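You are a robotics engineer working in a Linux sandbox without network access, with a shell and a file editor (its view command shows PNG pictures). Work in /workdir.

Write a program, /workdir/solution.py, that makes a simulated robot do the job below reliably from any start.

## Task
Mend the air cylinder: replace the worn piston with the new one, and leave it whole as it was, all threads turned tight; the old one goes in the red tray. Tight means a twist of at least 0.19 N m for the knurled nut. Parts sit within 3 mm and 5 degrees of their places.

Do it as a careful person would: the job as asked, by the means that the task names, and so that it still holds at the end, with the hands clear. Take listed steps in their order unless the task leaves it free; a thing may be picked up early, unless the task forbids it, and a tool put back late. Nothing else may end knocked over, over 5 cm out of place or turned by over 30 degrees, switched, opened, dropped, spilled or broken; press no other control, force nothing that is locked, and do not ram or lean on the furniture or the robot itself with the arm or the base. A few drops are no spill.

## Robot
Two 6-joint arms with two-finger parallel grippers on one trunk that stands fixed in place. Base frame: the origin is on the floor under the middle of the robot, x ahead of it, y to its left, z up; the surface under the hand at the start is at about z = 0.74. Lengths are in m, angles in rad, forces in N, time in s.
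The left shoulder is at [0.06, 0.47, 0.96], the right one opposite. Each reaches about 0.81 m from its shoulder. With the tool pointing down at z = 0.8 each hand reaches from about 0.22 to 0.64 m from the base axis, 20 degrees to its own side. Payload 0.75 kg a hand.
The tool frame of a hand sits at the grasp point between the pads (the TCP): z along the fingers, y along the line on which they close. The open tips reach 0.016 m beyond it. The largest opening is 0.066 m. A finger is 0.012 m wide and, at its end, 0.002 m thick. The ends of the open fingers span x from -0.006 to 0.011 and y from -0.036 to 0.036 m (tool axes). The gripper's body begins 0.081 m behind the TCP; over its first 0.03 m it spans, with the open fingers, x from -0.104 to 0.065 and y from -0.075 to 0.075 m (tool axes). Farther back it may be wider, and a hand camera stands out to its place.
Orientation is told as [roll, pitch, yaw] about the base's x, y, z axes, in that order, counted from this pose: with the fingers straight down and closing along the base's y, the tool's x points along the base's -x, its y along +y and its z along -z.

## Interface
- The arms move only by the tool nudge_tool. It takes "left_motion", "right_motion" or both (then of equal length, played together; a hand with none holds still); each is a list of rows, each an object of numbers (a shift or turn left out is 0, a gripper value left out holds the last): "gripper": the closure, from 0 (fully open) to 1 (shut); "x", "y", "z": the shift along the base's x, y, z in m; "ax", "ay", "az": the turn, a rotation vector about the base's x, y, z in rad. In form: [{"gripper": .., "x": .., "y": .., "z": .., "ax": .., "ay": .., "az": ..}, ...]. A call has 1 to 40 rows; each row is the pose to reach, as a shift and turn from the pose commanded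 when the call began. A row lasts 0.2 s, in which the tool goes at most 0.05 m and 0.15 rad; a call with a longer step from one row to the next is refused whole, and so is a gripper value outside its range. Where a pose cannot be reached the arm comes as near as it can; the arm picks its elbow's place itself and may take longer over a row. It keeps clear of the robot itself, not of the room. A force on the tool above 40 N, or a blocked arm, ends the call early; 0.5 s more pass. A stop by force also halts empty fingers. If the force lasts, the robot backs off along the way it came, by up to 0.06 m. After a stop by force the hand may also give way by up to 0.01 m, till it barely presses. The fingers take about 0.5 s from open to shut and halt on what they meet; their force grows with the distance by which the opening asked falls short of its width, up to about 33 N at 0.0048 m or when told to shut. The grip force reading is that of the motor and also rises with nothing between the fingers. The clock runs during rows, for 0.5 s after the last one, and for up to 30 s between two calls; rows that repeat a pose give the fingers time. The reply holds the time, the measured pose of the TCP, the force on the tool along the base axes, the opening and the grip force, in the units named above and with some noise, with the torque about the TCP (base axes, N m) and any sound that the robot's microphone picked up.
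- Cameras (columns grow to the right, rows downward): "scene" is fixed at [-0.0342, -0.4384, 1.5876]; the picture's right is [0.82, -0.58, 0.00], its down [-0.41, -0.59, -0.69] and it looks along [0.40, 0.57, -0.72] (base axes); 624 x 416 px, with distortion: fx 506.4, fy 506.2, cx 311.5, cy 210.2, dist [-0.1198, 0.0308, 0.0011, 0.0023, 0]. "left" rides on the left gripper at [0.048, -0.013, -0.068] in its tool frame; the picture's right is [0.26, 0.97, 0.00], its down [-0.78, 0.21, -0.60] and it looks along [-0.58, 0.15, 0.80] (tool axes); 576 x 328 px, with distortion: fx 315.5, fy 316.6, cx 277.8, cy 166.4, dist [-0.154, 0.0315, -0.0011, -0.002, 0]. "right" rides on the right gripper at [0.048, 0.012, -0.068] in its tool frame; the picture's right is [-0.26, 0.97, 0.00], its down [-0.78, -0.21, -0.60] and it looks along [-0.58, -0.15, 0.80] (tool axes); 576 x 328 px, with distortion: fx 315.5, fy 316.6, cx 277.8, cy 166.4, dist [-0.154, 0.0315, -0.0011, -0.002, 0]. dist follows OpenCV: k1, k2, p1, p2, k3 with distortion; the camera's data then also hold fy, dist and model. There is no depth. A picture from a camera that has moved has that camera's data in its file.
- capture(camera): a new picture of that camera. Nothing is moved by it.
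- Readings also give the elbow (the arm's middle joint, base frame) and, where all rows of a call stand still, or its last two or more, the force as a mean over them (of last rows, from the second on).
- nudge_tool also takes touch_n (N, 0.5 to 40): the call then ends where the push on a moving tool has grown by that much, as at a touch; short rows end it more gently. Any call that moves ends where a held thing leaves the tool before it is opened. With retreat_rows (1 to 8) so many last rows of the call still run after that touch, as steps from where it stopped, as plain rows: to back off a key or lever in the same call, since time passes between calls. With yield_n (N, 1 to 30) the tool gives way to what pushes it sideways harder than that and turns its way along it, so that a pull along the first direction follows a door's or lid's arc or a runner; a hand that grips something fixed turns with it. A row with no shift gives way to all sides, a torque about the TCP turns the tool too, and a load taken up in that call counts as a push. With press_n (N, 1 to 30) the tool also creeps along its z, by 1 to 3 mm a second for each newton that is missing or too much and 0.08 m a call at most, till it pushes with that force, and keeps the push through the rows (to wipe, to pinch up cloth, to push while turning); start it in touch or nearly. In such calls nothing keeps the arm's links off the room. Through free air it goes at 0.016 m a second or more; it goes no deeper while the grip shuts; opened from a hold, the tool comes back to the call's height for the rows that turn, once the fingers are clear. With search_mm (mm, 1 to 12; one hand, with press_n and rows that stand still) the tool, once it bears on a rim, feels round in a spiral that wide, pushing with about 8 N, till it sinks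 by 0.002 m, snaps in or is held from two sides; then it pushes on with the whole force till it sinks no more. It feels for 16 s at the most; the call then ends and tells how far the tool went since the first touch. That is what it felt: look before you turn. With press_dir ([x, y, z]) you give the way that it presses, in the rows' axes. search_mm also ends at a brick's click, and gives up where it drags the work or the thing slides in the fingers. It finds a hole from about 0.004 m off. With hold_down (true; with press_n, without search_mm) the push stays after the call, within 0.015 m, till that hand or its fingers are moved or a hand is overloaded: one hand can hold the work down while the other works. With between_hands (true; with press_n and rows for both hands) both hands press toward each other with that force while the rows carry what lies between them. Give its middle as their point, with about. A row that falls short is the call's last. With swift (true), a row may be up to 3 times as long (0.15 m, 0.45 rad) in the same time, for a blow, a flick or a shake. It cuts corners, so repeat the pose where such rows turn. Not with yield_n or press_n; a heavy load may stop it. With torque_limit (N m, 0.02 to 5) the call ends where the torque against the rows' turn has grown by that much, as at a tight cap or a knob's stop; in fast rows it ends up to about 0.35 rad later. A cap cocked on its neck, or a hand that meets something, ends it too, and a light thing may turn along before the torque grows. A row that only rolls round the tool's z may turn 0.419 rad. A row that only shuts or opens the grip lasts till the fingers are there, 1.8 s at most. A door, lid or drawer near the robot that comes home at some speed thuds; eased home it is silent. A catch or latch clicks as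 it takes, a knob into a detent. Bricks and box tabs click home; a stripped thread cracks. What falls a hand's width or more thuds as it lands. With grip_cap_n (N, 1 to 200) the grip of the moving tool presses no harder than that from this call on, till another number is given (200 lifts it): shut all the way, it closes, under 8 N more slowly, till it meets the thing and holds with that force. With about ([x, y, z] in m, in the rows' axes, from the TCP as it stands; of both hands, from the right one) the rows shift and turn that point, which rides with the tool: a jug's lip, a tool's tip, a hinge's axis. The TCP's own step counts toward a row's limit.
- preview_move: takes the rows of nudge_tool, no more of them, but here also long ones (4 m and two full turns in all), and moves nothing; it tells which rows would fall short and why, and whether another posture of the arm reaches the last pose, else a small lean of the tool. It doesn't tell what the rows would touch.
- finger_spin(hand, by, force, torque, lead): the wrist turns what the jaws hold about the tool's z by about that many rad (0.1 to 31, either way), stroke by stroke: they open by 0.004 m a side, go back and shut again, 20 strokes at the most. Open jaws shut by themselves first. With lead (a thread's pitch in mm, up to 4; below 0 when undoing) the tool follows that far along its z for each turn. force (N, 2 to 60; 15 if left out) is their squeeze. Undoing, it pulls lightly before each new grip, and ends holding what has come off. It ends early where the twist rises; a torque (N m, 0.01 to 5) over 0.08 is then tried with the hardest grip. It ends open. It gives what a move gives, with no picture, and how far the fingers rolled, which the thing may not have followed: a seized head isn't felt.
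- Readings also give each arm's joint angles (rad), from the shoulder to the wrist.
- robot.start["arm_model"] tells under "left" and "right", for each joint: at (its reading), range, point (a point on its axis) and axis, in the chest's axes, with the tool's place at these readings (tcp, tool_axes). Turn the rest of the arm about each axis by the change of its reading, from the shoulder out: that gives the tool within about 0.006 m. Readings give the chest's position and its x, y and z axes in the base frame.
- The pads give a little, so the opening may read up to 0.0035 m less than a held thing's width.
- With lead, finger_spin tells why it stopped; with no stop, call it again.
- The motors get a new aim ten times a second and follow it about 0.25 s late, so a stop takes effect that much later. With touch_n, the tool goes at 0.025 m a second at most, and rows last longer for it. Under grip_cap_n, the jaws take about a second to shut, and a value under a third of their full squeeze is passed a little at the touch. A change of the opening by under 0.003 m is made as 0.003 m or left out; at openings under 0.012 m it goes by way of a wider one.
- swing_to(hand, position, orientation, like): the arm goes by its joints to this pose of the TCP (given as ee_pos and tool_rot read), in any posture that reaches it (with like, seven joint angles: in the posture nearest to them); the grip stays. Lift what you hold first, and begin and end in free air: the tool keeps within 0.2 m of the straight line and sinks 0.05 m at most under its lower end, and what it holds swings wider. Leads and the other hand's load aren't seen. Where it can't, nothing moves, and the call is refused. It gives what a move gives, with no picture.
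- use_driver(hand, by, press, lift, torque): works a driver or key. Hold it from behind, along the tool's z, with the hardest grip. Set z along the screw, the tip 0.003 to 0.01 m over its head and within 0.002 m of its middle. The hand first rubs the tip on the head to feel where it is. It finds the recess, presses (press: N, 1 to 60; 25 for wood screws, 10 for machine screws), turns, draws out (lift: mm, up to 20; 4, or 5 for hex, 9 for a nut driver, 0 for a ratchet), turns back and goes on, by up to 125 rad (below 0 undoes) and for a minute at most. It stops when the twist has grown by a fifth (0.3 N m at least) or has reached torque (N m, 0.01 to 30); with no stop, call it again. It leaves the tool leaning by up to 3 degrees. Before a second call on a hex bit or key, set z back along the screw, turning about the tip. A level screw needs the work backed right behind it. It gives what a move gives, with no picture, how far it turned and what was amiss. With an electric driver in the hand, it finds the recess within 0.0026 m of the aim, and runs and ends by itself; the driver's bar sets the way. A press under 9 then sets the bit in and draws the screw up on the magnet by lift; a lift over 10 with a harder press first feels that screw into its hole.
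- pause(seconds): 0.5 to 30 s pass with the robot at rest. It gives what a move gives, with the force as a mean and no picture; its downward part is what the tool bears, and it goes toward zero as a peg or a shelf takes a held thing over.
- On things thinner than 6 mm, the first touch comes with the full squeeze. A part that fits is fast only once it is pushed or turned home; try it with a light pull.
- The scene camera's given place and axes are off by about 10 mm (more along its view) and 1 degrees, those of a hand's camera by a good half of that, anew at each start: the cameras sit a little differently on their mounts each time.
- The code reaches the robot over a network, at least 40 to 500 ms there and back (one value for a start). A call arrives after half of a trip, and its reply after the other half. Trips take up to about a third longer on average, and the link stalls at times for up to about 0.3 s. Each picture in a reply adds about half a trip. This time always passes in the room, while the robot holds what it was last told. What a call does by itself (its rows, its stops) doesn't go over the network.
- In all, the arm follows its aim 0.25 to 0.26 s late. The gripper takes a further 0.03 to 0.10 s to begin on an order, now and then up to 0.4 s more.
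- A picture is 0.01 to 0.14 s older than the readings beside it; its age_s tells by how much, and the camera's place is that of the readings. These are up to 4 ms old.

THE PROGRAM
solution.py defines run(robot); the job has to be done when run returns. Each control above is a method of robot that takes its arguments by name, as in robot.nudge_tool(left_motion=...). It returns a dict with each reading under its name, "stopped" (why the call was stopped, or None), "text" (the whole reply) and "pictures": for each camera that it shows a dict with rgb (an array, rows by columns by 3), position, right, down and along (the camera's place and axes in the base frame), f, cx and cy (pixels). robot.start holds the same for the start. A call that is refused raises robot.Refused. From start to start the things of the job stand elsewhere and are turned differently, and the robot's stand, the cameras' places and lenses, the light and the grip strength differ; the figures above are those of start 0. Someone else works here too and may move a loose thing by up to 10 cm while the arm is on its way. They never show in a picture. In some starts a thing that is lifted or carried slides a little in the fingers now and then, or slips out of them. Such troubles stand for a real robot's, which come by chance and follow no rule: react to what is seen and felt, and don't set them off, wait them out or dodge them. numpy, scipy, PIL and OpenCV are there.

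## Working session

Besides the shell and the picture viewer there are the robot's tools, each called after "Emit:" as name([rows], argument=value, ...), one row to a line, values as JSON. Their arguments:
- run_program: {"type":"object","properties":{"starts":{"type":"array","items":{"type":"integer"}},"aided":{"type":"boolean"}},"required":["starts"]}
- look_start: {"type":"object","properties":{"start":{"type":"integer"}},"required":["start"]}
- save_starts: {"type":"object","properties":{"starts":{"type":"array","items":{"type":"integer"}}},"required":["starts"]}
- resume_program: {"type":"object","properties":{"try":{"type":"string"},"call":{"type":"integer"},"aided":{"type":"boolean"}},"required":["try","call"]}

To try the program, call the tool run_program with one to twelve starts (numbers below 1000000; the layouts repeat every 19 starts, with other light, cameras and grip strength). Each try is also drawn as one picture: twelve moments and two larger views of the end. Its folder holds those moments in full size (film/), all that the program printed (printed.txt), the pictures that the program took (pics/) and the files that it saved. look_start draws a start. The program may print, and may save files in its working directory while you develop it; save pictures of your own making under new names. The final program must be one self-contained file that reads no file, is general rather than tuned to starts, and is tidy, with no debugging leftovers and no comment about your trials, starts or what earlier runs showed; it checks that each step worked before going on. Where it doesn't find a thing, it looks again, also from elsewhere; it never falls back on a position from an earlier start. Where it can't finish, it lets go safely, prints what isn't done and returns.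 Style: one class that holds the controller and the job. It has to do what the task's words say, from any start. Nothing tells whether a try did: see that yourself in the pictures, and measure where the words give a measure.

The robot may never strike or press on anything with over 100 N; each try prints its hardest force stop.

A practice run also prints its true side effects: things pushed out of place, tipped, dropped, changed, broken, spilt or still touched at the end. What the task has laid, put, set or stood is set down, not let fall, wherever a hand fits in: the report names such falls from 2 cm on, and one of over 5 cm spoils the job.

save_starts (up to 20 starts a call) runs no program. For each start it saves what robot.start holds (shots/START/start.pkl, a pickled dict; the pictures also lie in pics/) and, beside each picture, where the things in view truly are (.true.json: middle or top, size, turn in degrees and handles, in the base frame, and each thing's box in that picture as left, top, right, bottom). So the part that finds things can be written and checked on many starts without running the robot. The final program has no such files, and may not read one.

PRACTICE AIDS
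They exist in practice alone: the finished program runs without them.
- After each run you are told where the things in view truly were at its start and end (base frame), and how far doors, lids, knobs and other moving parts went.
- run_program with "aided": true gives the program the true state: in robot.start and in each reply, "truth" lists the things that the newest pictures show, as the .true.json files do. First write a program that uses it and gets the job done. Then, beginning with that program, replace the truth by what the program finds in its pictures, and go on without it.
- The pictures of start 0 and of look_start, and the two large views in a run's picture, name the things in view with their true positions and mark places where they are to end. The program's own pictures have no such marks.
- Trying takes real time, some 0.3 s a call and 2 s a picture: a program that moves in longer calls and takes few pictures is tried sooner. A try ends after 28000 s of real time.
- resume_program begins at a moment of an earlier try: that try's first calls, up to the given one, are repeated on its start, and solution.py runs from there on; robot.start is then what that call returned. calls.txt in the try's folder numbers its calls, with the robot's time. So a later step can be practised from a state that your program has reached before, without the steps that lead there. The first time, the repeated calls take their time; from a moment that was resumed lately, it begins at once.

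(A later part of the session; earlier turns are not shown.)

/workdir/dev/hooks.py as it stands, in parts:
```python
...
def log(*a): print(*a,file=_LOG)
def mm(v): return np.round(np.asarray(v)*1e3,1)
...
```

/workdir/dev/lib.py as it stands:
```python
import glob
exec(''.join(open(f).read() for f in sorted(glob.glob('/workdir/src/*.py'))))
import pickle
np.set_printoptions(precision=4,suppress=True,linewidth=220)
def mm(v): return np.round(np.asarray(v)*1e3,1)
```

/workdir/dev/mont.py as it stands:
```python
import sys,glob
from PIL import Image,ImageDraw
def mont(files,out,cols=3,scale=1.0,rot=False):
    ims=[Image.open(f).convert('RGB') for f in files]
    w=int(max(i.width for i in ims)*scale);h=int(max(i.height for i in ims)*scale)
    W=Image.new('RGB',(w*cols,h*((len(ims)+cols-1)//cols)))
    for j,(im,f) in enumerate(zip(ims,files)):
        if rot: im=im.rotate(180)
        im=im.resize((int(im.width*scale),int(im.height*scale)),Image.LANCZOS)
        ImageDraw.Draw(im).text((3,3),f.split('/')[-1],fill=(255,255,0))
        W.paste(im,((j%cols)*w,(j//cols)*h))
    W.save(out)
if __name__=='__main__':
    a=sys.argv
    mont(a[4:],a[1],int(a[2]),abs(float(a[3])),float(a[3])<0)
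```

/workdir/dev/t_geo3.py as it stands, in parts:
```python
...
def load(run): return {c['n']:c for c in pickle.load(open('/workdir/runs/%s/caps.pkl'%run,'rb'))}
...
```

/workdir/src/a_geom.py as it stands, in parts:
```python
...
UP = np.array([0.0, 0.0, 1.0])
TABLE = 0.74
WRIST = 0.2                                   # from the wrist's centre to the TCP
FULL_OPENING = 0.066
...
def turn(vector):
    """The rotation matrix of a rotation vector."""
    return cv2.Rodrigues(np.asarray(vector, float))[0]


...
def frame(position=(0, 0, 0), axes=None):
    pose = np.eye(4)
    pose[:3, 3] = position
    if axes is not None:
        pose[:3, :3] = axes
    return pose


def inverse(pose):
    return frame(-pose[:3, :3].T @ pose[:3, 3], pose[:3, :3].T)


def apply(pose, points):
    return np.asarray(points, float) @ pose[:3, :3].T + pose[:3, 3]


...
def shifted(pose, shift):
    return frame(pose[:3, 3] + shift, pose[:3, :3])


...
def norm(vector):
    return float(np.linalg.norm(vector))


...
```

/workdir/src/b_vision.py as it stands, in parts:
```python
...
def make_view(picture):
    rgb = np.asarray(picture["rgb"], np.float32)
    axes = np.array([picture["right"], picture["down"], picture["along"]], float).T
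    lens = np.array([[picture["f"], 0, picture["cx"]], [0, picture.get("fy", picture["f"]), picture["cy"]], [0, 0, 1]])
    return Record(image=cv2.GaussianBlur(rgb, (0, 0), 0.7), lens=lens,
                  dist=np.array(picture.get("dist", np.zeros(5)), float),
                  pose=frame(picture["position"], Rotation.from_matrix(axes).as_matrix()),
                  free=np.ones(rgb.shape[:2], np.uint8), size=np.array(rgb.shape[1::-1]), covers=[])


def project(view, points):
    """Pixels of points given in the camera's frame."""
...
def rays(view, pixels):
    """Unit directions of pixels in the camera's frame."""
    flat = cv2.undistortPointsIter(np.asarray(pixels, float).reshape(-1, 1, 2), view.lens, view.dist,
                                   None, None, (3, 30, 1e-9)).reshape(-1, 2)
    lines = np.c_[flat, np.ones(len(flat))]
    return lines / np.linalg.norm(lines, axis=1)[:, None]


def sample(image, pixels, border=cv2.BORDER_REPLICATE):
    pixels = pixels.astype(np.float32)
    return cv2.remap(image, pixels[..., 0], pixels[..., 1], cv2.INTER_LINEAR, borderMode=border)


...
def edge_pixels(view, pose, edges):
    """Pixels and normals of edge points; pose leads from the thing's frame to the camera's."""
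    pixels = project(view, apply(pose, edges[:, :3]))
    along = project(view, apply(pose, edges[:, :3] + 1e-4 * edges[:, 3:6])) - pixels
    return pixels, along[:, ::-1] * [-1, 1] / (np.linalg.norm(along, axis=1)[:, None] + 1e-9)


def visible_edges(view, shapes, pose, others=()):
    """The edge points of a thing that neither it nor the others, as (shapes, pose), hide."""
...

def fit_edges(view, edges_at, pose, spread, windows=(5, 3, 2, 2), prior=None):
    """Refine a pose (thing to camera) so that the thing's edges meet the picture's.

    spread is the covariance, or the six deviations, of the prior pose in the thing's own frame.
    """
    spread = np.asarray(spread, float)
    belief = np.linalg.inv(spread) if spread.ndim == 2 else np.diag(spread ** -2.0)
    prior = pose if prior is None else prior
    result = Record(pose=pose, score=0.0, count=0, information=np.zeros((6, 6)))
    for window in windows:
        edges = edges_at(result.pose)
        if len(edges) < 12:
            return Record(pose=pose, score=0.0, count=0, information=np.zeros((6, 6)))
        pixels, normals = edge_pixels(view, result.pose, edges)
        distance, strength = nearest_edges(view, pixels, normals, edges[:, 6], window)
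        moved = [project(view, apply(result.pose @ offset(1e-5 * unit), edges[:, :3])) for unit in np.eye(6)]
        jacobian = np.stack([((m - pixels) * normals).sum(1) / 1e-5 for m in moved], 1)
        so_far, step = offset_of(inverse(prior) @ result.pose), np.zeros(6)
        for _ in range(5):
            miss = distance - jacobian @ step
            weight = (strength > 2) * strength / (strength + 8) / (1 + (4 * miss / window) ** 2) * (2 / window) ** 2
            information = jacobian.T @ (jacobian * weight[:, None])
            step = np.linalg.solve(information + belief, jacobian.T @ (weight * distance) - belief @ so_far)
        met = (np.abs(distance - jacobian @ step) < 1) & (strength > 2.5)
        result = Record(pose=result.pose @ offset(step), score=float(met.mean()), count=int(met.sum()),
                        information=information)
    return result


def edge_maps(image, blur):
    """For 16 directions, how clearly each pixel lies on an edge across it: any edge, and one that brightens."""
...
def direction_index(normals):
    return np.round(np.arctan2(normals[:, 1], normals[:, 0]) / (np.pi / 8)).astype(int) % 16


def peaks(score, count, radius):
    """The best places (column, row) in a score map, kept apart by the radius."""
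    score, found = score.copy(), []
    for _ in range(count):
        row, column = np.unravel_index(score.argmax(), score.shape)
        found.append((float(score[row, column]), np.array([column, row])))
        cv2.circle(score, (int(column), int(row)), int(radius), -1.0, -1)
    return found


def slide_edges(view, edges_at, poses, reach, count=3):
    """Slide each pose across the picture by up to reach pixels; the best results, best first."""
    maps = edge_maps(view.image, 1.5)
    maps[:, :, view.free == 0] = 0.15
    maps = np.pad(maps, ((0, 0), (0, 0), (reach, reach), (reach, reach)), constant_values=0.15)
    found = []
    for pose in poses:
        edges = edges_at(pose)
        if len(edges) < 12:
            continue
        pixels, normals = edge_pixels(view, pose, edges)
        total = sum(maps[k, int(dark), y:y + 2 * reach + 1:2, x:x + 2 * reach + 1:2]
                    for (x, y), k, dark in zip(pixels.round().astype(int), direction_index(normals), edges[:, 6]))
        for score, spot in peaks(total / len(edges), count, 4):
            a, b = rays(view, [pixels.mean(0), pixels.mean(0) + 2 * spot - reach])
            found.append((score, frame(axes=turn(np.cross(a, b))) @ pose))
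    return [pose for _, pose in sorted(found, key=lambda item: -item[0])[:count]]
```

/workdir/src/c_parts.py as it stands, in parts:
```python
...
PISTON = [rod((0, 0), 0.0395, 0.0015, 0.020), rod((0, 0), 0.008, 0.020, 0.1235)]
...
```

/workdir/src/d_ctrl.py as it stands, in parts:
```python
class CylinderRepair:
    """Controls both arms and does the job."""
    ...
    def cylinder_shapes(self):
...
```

View /tmp/m.png

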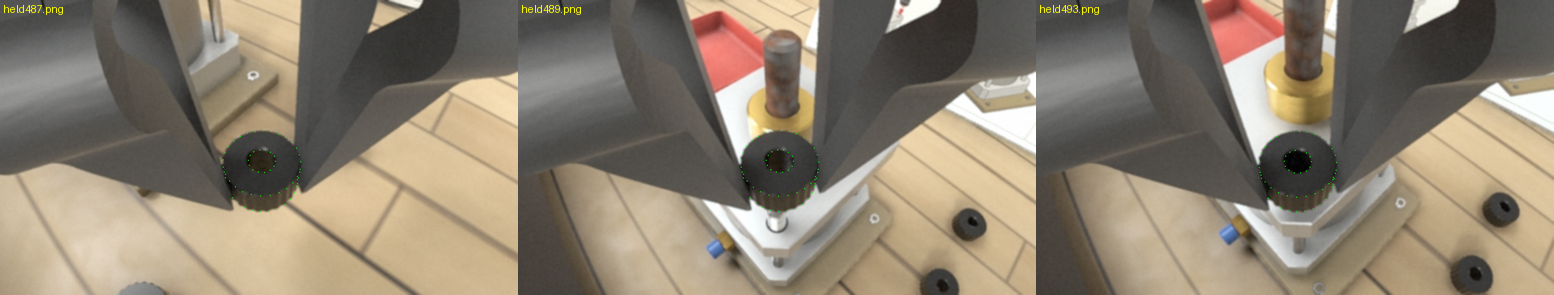

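```bash
cd /workdir; grep -E '^ ?#5(5[7-9]|6[0-9]|7[0-2]) ' runs/015_start0/dev.log | cut -c1-200; grep -i -E 'sound|crack|click' runs/015_start0/dev.log
```

```text
#557 step pos -0.3 0.6 3.5 | z 0.024 -0.019 q7 -1.41 | lag -1 2 -1 1 3 11 | F 0.4 3.0 0.3 Mz 0.03 | open 0.0237 32.6
#558 step pos -0.2 0.8 3.6 | z 0.025 -0.019 q7 -1.21 | lag -2 2 0 1 4 11 | F 1.7 4.0 -0.6 Mz 0.08 | open 0.0237 33.2
#559 step pos -0.0 0.8 3.6 | z 0.025 -0.018 q7 -1.02 | lag -1 2 0 1 4 17 | F 1.2 3.1 0.0 Mz 0.1 | open 0.0237 33.1
#560 step pos -0.0 0.9 3.7 | z 0.026 -0.018 q7 -0.82 | lag -2 2 0 2 4 22 | F 2.5 4.1 -0.5 Mz 0.16 | open 0.0237 33.2
#561 step pos 0.1 0.9 3.7 | z 0.027 -0.018 q7 -0.64 | lag -2 2 0 3 4 37 | F 3.5 3.2 -0.9 Mz 0.27 | open 0.0237 33.3
#562 step pos 0.3 1.0 3.7 | z 0.027 -0.017 q7 -0.45 | lag -1 2 0 2 5 45 | F 2.4 3.9 0.5 Mz 0.37 | open 0.0237 33.3
#563 step pos 0.5 0.7 3.8 | z 0.027 -0.018 q7 -0.25 | lag -1 2 0 2 4 49 | F 2.3 2.3 0.8 Mz 0.33 | open 0.0239 33.0
#564 step pos 0.5 0.3 3.5 | z 0.027 -0.02 q7 -0.03 | lag -1 2 0 3 3 26 | F 1.9 1.7 1.4 Mz 0.16 | open 0.0237 32.8
#565 step pos 0.5 -0.1 3.4 | z 0.026 -0.02 q7 0.15 | lag 0 2 -2 2 4 53 | F 2.0 0.7 3.0 Mz 0.4 | open 0.0235 32.9
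#566 step pos -0.3 -0.8 3.6 | z 0.025 -0.025 q7 0.35 | lag -1 2 -1 3 -2 54 | F -0.1 -1.3 0.5 Mz 0.43 | open 0.0237 32.9
#567 step pos -2.7 -1.7 3.6 | z 0.017 -0.03 q7 0.57 | lag -3 4 -3 -2 -9 31 | F -2.7 -4.1 2.7 Mz 0.24 | open 0.0232 32.9
#568 step pos -5.1 -1.7 3.4 | z 0.016 -0.034 q7 0.78 | lag -7 4 -5 -1 -12 16 | F -2.2 -3.8 3.2 Mz 0.09 | open 0.0228 33.1
#569 step pos -7.5 -1.1 3.5 | z 0.015 -0.037 q7 0.99 | lag -12 4 -5 -2 -15 12 | F -4.8 -5.2 3.5 Mz 0.12 | open 0.0207 33.1
#570 step pos -11.1 1.0 3.4 | z 0.014 -0.034 q7 1.21 | lag -20 5 -6 -4 -13 -8 | F -5.4 -2.0 3.9 Mz -0.12 | open 0.0163 32.7
#571 step pos -12.5 3.6 3.1 | z 0.015 -0.025 q7 1.40 | lag -24 5 -6 -8 -3 2 | F -4.2 1.5 1.5 Mz -0.08 | open 0.0126 32.7
 #572 t=1104.3 nudge_tool {} | stopped in row 1 (right hand): the held thing left the tool; the commanded pose is now the measured one
#572 step pos -15.7 4.1 3.5 | z 0.009 -0.028 q7 1.47 | lag 0 0 0 0 0 0 | F -1.7 -2.2 -1.0 Mz -0.01 | open 0.0 24.1
```

```bash
cd /workdir; ls shots/3 shots/3/pics; python3 dev/mont.py /tmp/m.png 4 0.64 $(for i in $(seq 0 18); do ls shots/$i/pics/*scene.png; done); python3 - <<'E'
import json,glob,numpy as np
for i in range(19):
    T=[]
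    for f in glob.glob('shots/%d/pics/*.true.json'%i):
        d=json.load(open(f)); T+=d if isinstance(d,list) else d.get('things',d.get('truth'))
    g=lambda n:[t for t in T if t['name']==n and 'centre' in t]
    c=np.array((g('cylinder head') or g('worn piston'))[0]['centre'])
    l=g('cylinder leaflet'); s=json.load(open(glob.glob('shots/%d/pics/*scene.json'%i)[0]))
    print(i,c[:2],(np.array(l[0]['centre'])-c)[:2].round(3) if l else None,l[0]['yaw'] if l else None,np.round(s['position'],2),sorted({t['name'] for t in T}-{'black plug','black lead','knurled nut','cylinder head','worn piston','new piston','red tray','cylinder leaflet'}))
E
```

```text
shots/3:
pics
start.pkl

shots/3/pics:
000_left.json
000_left.png
000_left.true.json
000_right.json
000_right.png
000_right.true.json
000_scene.json
000_scene.png
000_scene.true.json
0 [ 0.326 -0.01 ] [ 0.309 -0.043] -79.0 [-0.03 -0.44  1.59] []
1 [ 0.476 -0.11 ] None None [ 0.25 -0.49  1.61] []
2 [ 0.376 -0.16 ] [0.349 0.051] -90.0 [ 0.06 -0.88  1.72] []
3 [ 0.426 -0.01 ] None None [0.4  0.76 1.35] []
4 [0.426 0.04 ] [0.324 0.084] -104.0 [0.18 0.16 1.72] []
5 [ 0.376 -0.16 ] [0.349 0.041] -75.0 [-0.49  0.46  1.56] []
6 [ 0.426 -0.01 ] None None [ 0.17 -0.59  1.45] []
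7 [0.426 0.04 ] None None [0.05 0.97 1.7 ] []
8 [ 0.426 -0.06 ] None None [0.04 0.36 1.62] []
9 [ 0.426 -0.06 ] None None [0.1  0.62 1.46] []
10 [ 0.426 -0.11 ] None None [0.48 0.68 1.35] []
11 [ 0.476 -0.16 ] None None [0.41 0.54 1.47] []
12 [ 0.476 -0.11 ] None None [-0.22  0.39  1.77] []
13 [ 0.426 -0.11 ] None None [0.45 0.52 1.47] []
14 [ 0.426 -0.11 ] None None [ 0.17 -0.83  1.84] []
15 [ 0.426 -0.11 ] [0.314 0.103] -93.0 [0.3  0.62 1.4 ] []
16 [ 0.426 -0.01 ] [ 0.323 -0.052] -97.0 [-0.   -0.27  1.6 ] []
17 [ 0.376 -0.06 ] None None [0.18 0.58 1.49] []
18 [ 0.426 -0.06 ] None None [0.44 0.65 1.43] []
```

View /tmp/m.png

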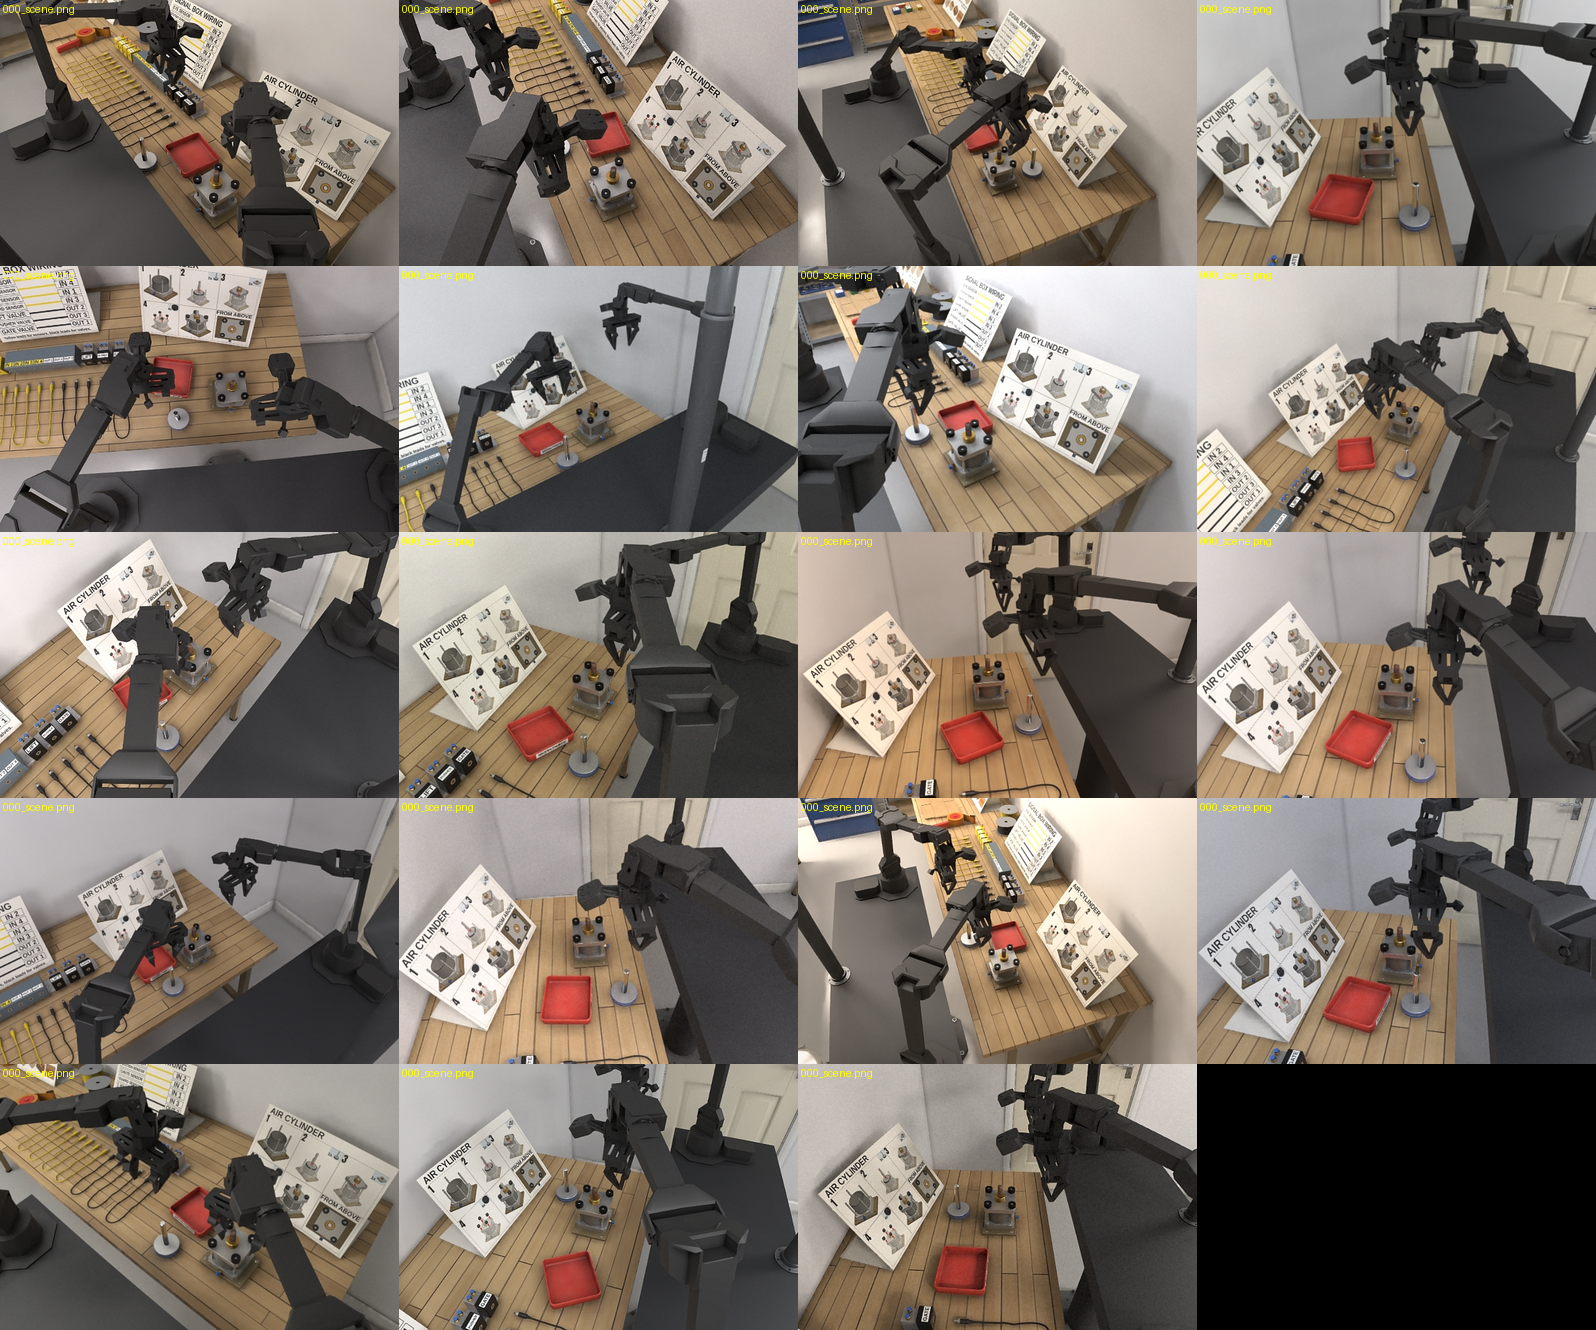

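```bash
cd /workdir; python3 - <<'E'
import pickle
for c in pickle.load(open('runs/015_start0/caps.pkl','rb')):
    print(c['n'],[(t['name'][:6],t['centre'],t['tilt'],t['foot_top_z']) for t in c['truth'] if t['name'] in('cylinder head','worn piston') and 'centre' in t])
E
cat dev/hull.py | head -30; python3 -c "
import pickle,numpy as np
s=pickle.load(open('/workdir/shots/0/start.pkl','rb')); print(np.round(s['arm_model']['right']['range'],2)); print(np.round(s['arm_model']['right']['point'],3)); print(s.keys())"
```

```text
483 [('cylind', [0.326, -0.01, 0.839], 0, [0.822, 0.856]), ('worn p', [0.326, -0.01, 0.832], 0, [0.77, 0.895])]
487 [('cylind', [0.326, -0.01, 0.839], 0, [0.822, 0.856]), ('worn p', [0.326, -0.01, 0.832], 0, [0.77, 0.895])]
489 [('cylind', [0.326, -0.01, 0.839], 0, [0.822, 0.856]), ('worn p', [0.326, -0.01, 0.832], 0, [0.77, 0.895])]
491 [('cylind', [0.326, -0.01, 0.839], 0, [0.822, 0.856]), ('worn p', [0.326, -0.01, 0.832], 0, [0.77, 0.895])]
493 [('cylind', [0.326, -0.01, 0.839], 0, [0.822, 0.856]), ('worn p', [0.326, -0.01, 0.832], 0, [0.77, 0.895])]
497 [('cylind', [0.326, -0.01, 0.839], 0, [0.822, 0.856]), ('worn p', [0.326, -0.01, 0.832], 0, [0.77, 0.895])]
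501 [('cylind', [0.326, -0.01, 0.839], 0, [0.822, 0.856]), ('worn p', [0.326, -0.01, 0.832], 0, [0.77, 0.895])]
505 [('cylind', [0.326, -0.01, 0.839], 0, [0.822, 0.856]), ('worn p', [0.326, -0.01, 0.832], 0, [0.77, 0.895])]
509 [('cylind', [0.326, -0.01, 0.839], 0, [0.822, 0.856]), ('worn p', [0.326, -0.01, 0.832], 0, [0.77, 0.895])]
513 [('cylind', [0.326, -0.01, 0.839], 0, [0.822, 0.856]), ('worn p', [0.326, -0.01, 0.832], 0, [0.77, 0.895])]
517 [('cylind', [0.326, -0.01, 0.839], 0, [0.822, 0.856]), ('worn p', [0.326, -0.01, 0.832], 0, [0.77, 0.895])]
549 [('cylind', [0.326, -0.01, 0.839], 0, [0.822, 0.856]), ('worn p', [0.326, -0.01, 0.832], 0, [0.77, 0.895])]
581 [('cylind', [0.326, -0.011, 0.841], 3, [0.821, 0.861]), ('worn p', [0.326, -0.011, 0.833], 1, [0.77, 0.896])]
613 [('cylind', [0.326, -0.011, 0.841], 3, [0.821, 0.861]), ('worn p', [0.326, -0.011, 0.833], 1, [0.77, 0.896])]
exec(open('/workdir/dev/lib.py').read())
rec=pickle.load(open('runs/006_start0/hand.pkl','rb'))
xs=np.arange(-0.12,0.09,0.002); ys=np.arange(-0.1,0.1,0.002); zs=np.arange(-0.16,0.024,0.002)
G=np.stack(np.meshgrid(xs,ys,zs,indexing='ij'),-1)
def carve(pts,d):
    ok=np.ones(pts.shape[:-1],np.float32)
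    for v,T in rec:
        m=np.clip((120-v.image.mean(2))/40+.5,0,1).astype(np.float32)
        px=project(v,apply(offset(d)@inverse(v.pose)@T,pts.reshape(-1,3)))
        n=len(px); pad=(-n)%1000
        px=np.r_[px,np.zeros((pad,2))].reshape(-1,1000,2)
        ok=np.minimum(ok,sample(m,px).ravel()[:n].reshape(ok.shape))
    return ok
sub=G[40:80,25:75,45:]
from scipy.optimize import minimize
f=lambda p:-carve(sub,np.r_[p[0]*1e-3,0,0,0,0,p[1]*1e-2]).sum()
r=minimize(f,[0,0],method='Nelder-Mead',options=dict(initial_simplex=[[0,0],[2,0],[0,1]],xatol=.1,fatol=1,maxfev=50)); print(r.x,r.fun,f([0,0]))
H=carve(G,np.r_[r.x[0]*1e-3,0,0,0,0,r.x[1]*1e-2])>.5
for k in range(len(zs)-1,-1,-3):
    i,jj=np.nonzero(H[:,:,k])
    if len(i)==0: print('%4.0f'%(zs[k]*1e3)); continue
    p=ys[jj]>0
    print('z %4.0f x %4.0f %4.0f  y %4.0f %4.0f  rmax %.1f'%(zs[k]*1e3,xs[i].min()*1e3,xs[i].max()*1e3,ys[jj].min()*1e3,ys[jj].max()*1e3,np.hypot(xs[i],ys[jj]).max()*1e3),'inner',np.abs(ys[jj]).min().round(3))
top=np.where(H.any(2),len(zs)-1-H[:,:,::-1].argmax(2),0)
im=cv2.applyColorMap((top*255/len(zs)).astype(np.uint8),cv2.COLORMAP_JET)
a=(H.any(1)*255).astype(np.uint8); b=(H.any(0)*255).astype(np.uint8)
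out=np.zeros((110,310,3),np.uint8); out[:len(xs),:len(ys)]=im; out[:len(zs),102:102+len(xs)]=a.T[...,None]; out[:len(zs),208:208+len(ys)]=b.T[...,None]
cv2.imwrite('/tmp/h.png',cv2.resize(out,None,fx=5,fy=5,interpolation=cv2.INTER_NEAREST))
[[-3.05  3.05]
 [-1.82  1.22]
 [ 0.    0.  ]
 [ 0.03  3.11]
 [-3.05  3.05]
 [-1.83  2.2 ]
 [-3.05  3.05]]
[[ 0.06  -0.47  -0.048]
 [ 0.06  -0.47   0.   ]
 [ 0.06  -0.47   0.   ]
 [ 0.164 -0.329  0.251]
 [ 0.283 -0.168  0.247]
 [ 0.342 -0.088  0.244]
 [ 0.341 -0.089  0.14 ]]
dict_keys(['stopped', 'text', 'clock', 'left_ee_pos', 'left_tool_rot', 'left_ft_force', 'left_ft_torque', 'left_opening', 'left_finger_force', 'left_joint angles', 'left_elbow', 'right_ee_pos', 'right_tool_rot', 'right_ft_force', 'right_ft_torque', 'right_opening', 'right_finger_force', 'right_joint angles', 'right_elbow', 'chest position', 'chest axes', 'pictures', 'arm_model'])
```

```bash
cd /workdir; python3 - <<'E'
s=open('src/b_vision.py').read()
s=s.replace("size=np.array(rgb.shape[1::-1]), covers=[])","size=np.array(rgb.shape[1::-1]), covers=[], maps=None)")
s=s[:s.index('def slide_edges')]+'''def slide_edges(view, edges_at, poses, reach, count=3, up=None):
    """Slide each pose across the picture by up to reach pixels; the best results, best first.

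    With up, the poses glide in the planes across that direction; without, they swing round the camera.
    """
    if view.maps is None:
        view.maps = edge_maps(view.image, 1.5) - 0.15
        view.maps[:, :, view.free == 0] = 0
    maps, found = np.pad(view.maps, ((0, 0), (0, 0), (reach, reach), (reach, reach))), []
    for pose in poses:
        edges = edges_at(pose)
        if len(edges) < 12:
            continue
        pixels, normals = edge_pixels(view, pose, edges)
        total = sum(maps[k, int(dark), y:y + 2 * reach + 1:2, x:x + 2 * reach + 1:2]
                    for (x, y), k, dark in zip(pixels.round().astype(int), direction_index(normals), edges[:, 6]))
        for score, spot in peaks(total / np.sqrt(len(edges)), count, 4):
            a, b = rays(view, [pixels.mean(0), pixels.mean(0) + 2 * spot - reach])
            if up is None:
                found.append((score, frame(axes=turn(np.cross(a, b))) @ pose))
            elif max(a @ up, b @ up) < -0.15:
                depth = apply(pose, edges[:, :3].mean(0)) @ up
                found.append((score, shifted(pose, depth * (b / (b @ up) - a / (a @ up)))))
    return [pose for _, pose in sorted(found, key=lambda item: -item[0])[:count]]


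def fit_standing(view, shapes, poses, reach, spread, others=(), count=3):
    """The best fit of a thing near any of these world poses, with its pose in the world."""
    back = inverse(view.pose)
    covers = [(other, back @ pose) for other, pose in others]

    def edges_at(pose):
        return visible_edges(view, shapes, pose, covers)

    guesses = [back @ pose for pose in poses]
    if reach:
        guesses = slide_edges(view, edges_at, guesses, reach, count, back[:3, 2])
    fits = [fit_edges(view, edges_at, guess, spread) for guess in guesses] or [no_fit(back)]
    fit = max(fits, key=lambda fit: fit.score * np.sqrt(fit.count))
    fit.place = view.pose @ fit.pose
    return fit


def scan_places(view, height, middle, radius):
    """Points at this height within the radius of the middle, spread evenly over the picture."""
    pixels = np.stack(np.meshgrid(*(np.arange(20, size, 40) for size in view.size)), -1).reshape(-1, 2)
    lines, eye = rays(view, pixels) @ view.pose[:3, :3].T, view.pose[:3, 3]
    lines = lines[lines[:, 2] < -0.2]
    points = eye + lines * (height - eye[2]) / lines[:, 2:]
    return points[np.linalg.norm(points[:, :2] - middle[:2], axis=1) < radius]


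def top_view(view, height):
    """The picture's colours on the level grid at this height; black where it does not show the grid."""
    points = apply(inverse(view.pose), GRID + height * UP)
    pixels = project(view, points)
    colours = sample(view.image * view.free[..., None], pixels, cv2.BORDER_CONSTANT)
    return colours * (points[..., 2] > 0.6 * np.linalg.norm(points, axis=-1))[..., None]


def is_red(colours):
    return (colours[..., 0] > 1.9 * colours[..., 1:].max(-1)) & (colours[..., 0] > 50)


def is_bench(colours, middle):
    """Which cells have the colour that prevails on the bench round the middle."""
    tint = np.log(colours[..., :2] + 4) - np.log(colours[..., 1:] + 4)
    light = colours.mean(-1)
    warm = (tint.min(-1) > 0.05) & (light > 45) & ~is_red(colours)
    near = warm & (np.linalg.norm(GRID[..., :2] - middle[:2], axis=-1) < 0.3)
    if near.sum() < 200:
        return np.zeros(light.shape, bool)
    alike = np.abs(tint - np.median(tint[near], 0)).max(-1) < 0.16
    return cv2.medianBlur((warm & alike & (light > 0.55 * np.median(light[near]))).astype(np.uint8), 5) > 0
'''
s=s.replace('''    result = Record(pose=pose, score=0.0, count=0, information=np.zeros((6, 6)))
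''','''    result = no_fit(pose)
''').replace('''            return Record(pose=pose, score=0.0, count=0, information=np.zeros((6, 6)))
''','''            return no_fit(pose)
''').replace('''def fit_edges(''','''def no_fit(pose):
    return Record(pose=pose, score=0.0, count=0, information=np.zeros((6, 6)))


def fit_edges(''').replace("int(radius), -1.0, -1)","int(radius), -1e3, -1)")
open('src/b_vision.py','w').write(s)
s=open('src/a_geom.py').read()
s=s.replace("WRIST = 0.2 ","""CELL = 0.005
GRID = np.stack(np.meshgrid(np.arange(0.1, 0.8, CELL), np.arange(-0.55, 0.55, CELL), 0.0, indexing="ij"), -1)[:, :, 0]
WRIST = 0.2 """)
open('src/a_geom.py','w').write(s)
E
cat > dev/t_scan.py <<'E'
__name__='x'
exec(open('/workdir/dev/t_geo3.py').read())
import json,time,sys
def truths(i):
    T=[]
    for f in glob.glob('/workdir/shots/%d/pics/*.true.json'%i):
        d=json.load(open(f)); T+=d if isinstance(d,list) else d.get('things',d.get('truth'))
    return {t['name']:np.array(t['centre']) for t in T if 'centre' in t}
j=Record(fitted=Record(nuts=range(4),head=True,piston=True)); S=CylinderRepair.cylinder_shapes(j)
tiles=[]
for i in range(19):
    st=pickle.load(open('/workdir/shots/%d/start.pkl'%i,'rb')); T=truths(i); C=T.get('cylinder head',T.get('worn piston'))
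    v=make_view(st['pictures']['scene']); t=time.time()
    P=scan_places(v,.838,np.array([.42,0]),.32)
    f=fit_standing(v,S,[frame(p) for p in P],22,[.01,.01,.015,.02,.02,.1],count=4); t1=time.time()-t
    v.pose=frame((C[0],C[1],.838))@inverse(f.pose)
    g=fit_standing(v,PISTON,[frame(p) for p in scan_places(v,TABLE,C,.42)],22,[.01,.01,.003,.01,.01,.01],[(S,frame((C[0],C[1],.838)))],count=5)
    print(i,len(P),'%.1fs'%t1,'%.2f'%f.score,f.count,mm(f.place[:3,3]-C),'| piston %.2f'%g.score,g.count,mm(g.place[:2,3]-T['new piston'][:2]) if 'new piston' in T else g.place[:2,3],'z0',st['left_ee_pos'][2],st['right_ee_pos'][2])
    c=top_view(v,TABLE); b=is_bench(c,C); r=is_red(c)&is_red(top_view(v,TABLE+.03))
    im=c.clip(0,255).astype(np.uint8); m=np.dstack([r*255,b*200,r*0]).astype(np.uint8)
    tiles.append(np.r_[im[::-1,::-1],m[::-1,::-1]])
tiles+=[tiles[0]*0]*2
cv2.imwrite('/tmp/m.png',np.concatenate([np.concatenate(tiles[k:k+7],1) for k in (0,7,14)])[...,::-1])
E
python3 dev/t_scan.py
```

```text
0 43 3.8s 0.81 783 [-10.  -13.2 -17. ] | piston 0.77 185 [-0.5  3.9] z0 1.065 1.0047
1 51 1.4s 0.86 812 [-11.   20.2 -12.2] | piston 0.56 134 [ 333.4 -221.4] z0 1.0768 1.0897
2 23 1.0s 0.82 795 [-13.4  21.2 -10.9] | piston 0.91 221 [1.8 2.8] z0 1.0039 1.0925
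3 35 1.0s 0.76 670 [ -7.6 -12.3   1.3] | piston 0.94 226 [-0.2 -1.5] z0 1.0317 1.0049
4 40 1.2s 0.83 746 [ -3.6 -12.6  -2.3] | piston 0.90 219 [1.2 1.6] z0 1.0273 1.061
5 19 0.7s 0.85 844 [10.1  9.7  4.7] | piston 0.82 198 [1.4 0.3] z0 1.0042 1.1097
6 45 1.1s 0.81 786 [-1.  15.1 -2.7] | piston 0.90 219 [0.6 4.6] z0 1.057 1.0668
7 19 0.7s 0.76 751 [-16.6   3.9 -14.6] | piston 0.87 208 [-0.4 -1.8] z0 1.1023 1.0037
8 45 1.5s 0.65 629 [ -8.1 -15.8 -10.8] | piston 0.78 188 [ 2. -1.] z0 1.0387 1.0588
9 42 1.2s 0.82 806 [ 17.5  -0.9 -10.3] | piston 0.93 225 [ 0.  -2.5] z0 1.0847 1.0056
10 39 1.0s 0.86 845 [-17.3  -1.8 -16. ] | piston 0.90 216 [-1.6 -2. ] z0 1.0059 1.0414
11 45 1.4s 0.79 759 [  0.6   1.2 -10.7] | piston 0.97 232 [ 0.1 -0.7] z0 1.0307 1.111
12 31 1.5s 0.72 710 [ 6.9 12.5  5.8] | piston 0.97 234 [ 1.4 -0.3] z0 1.005 1.0398
13 45 1.4s 0.82 690 [-15.8  -1.6   6.2] | piston 0.94 226 [-1.3 -0.9] z0 1.0469 1.0599
14 23 0.9s 0.85 819 [-10.    0.9 -16.6] | piston 0.81 197 [-0.2  1.9] z0 1.0829 1.0488
15 46 1.3s 0.76 745 [-14.5  -3.2   7.4] | piston 0.93 225 [-0.6 -2. ] z0 1.0052 1.0065
16 47 1.2s 0.69 665 [ -9.2 -27.7  17.3] | piston 0.90 215 [2.6 2.2] z0 1.0628 1.005
17 41 1.4s 0.82 793 [  7.   11.4 -26.4] | piston 0.91 220 [ 1.1 -1.3] z0 1.0623 1.0979
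18 37 1.1s 0.87 738 [15.2 -9.3 -6.1] | piston 0.95 231 [ 1.3 -2.2] z0 1.0524 1.0381
```

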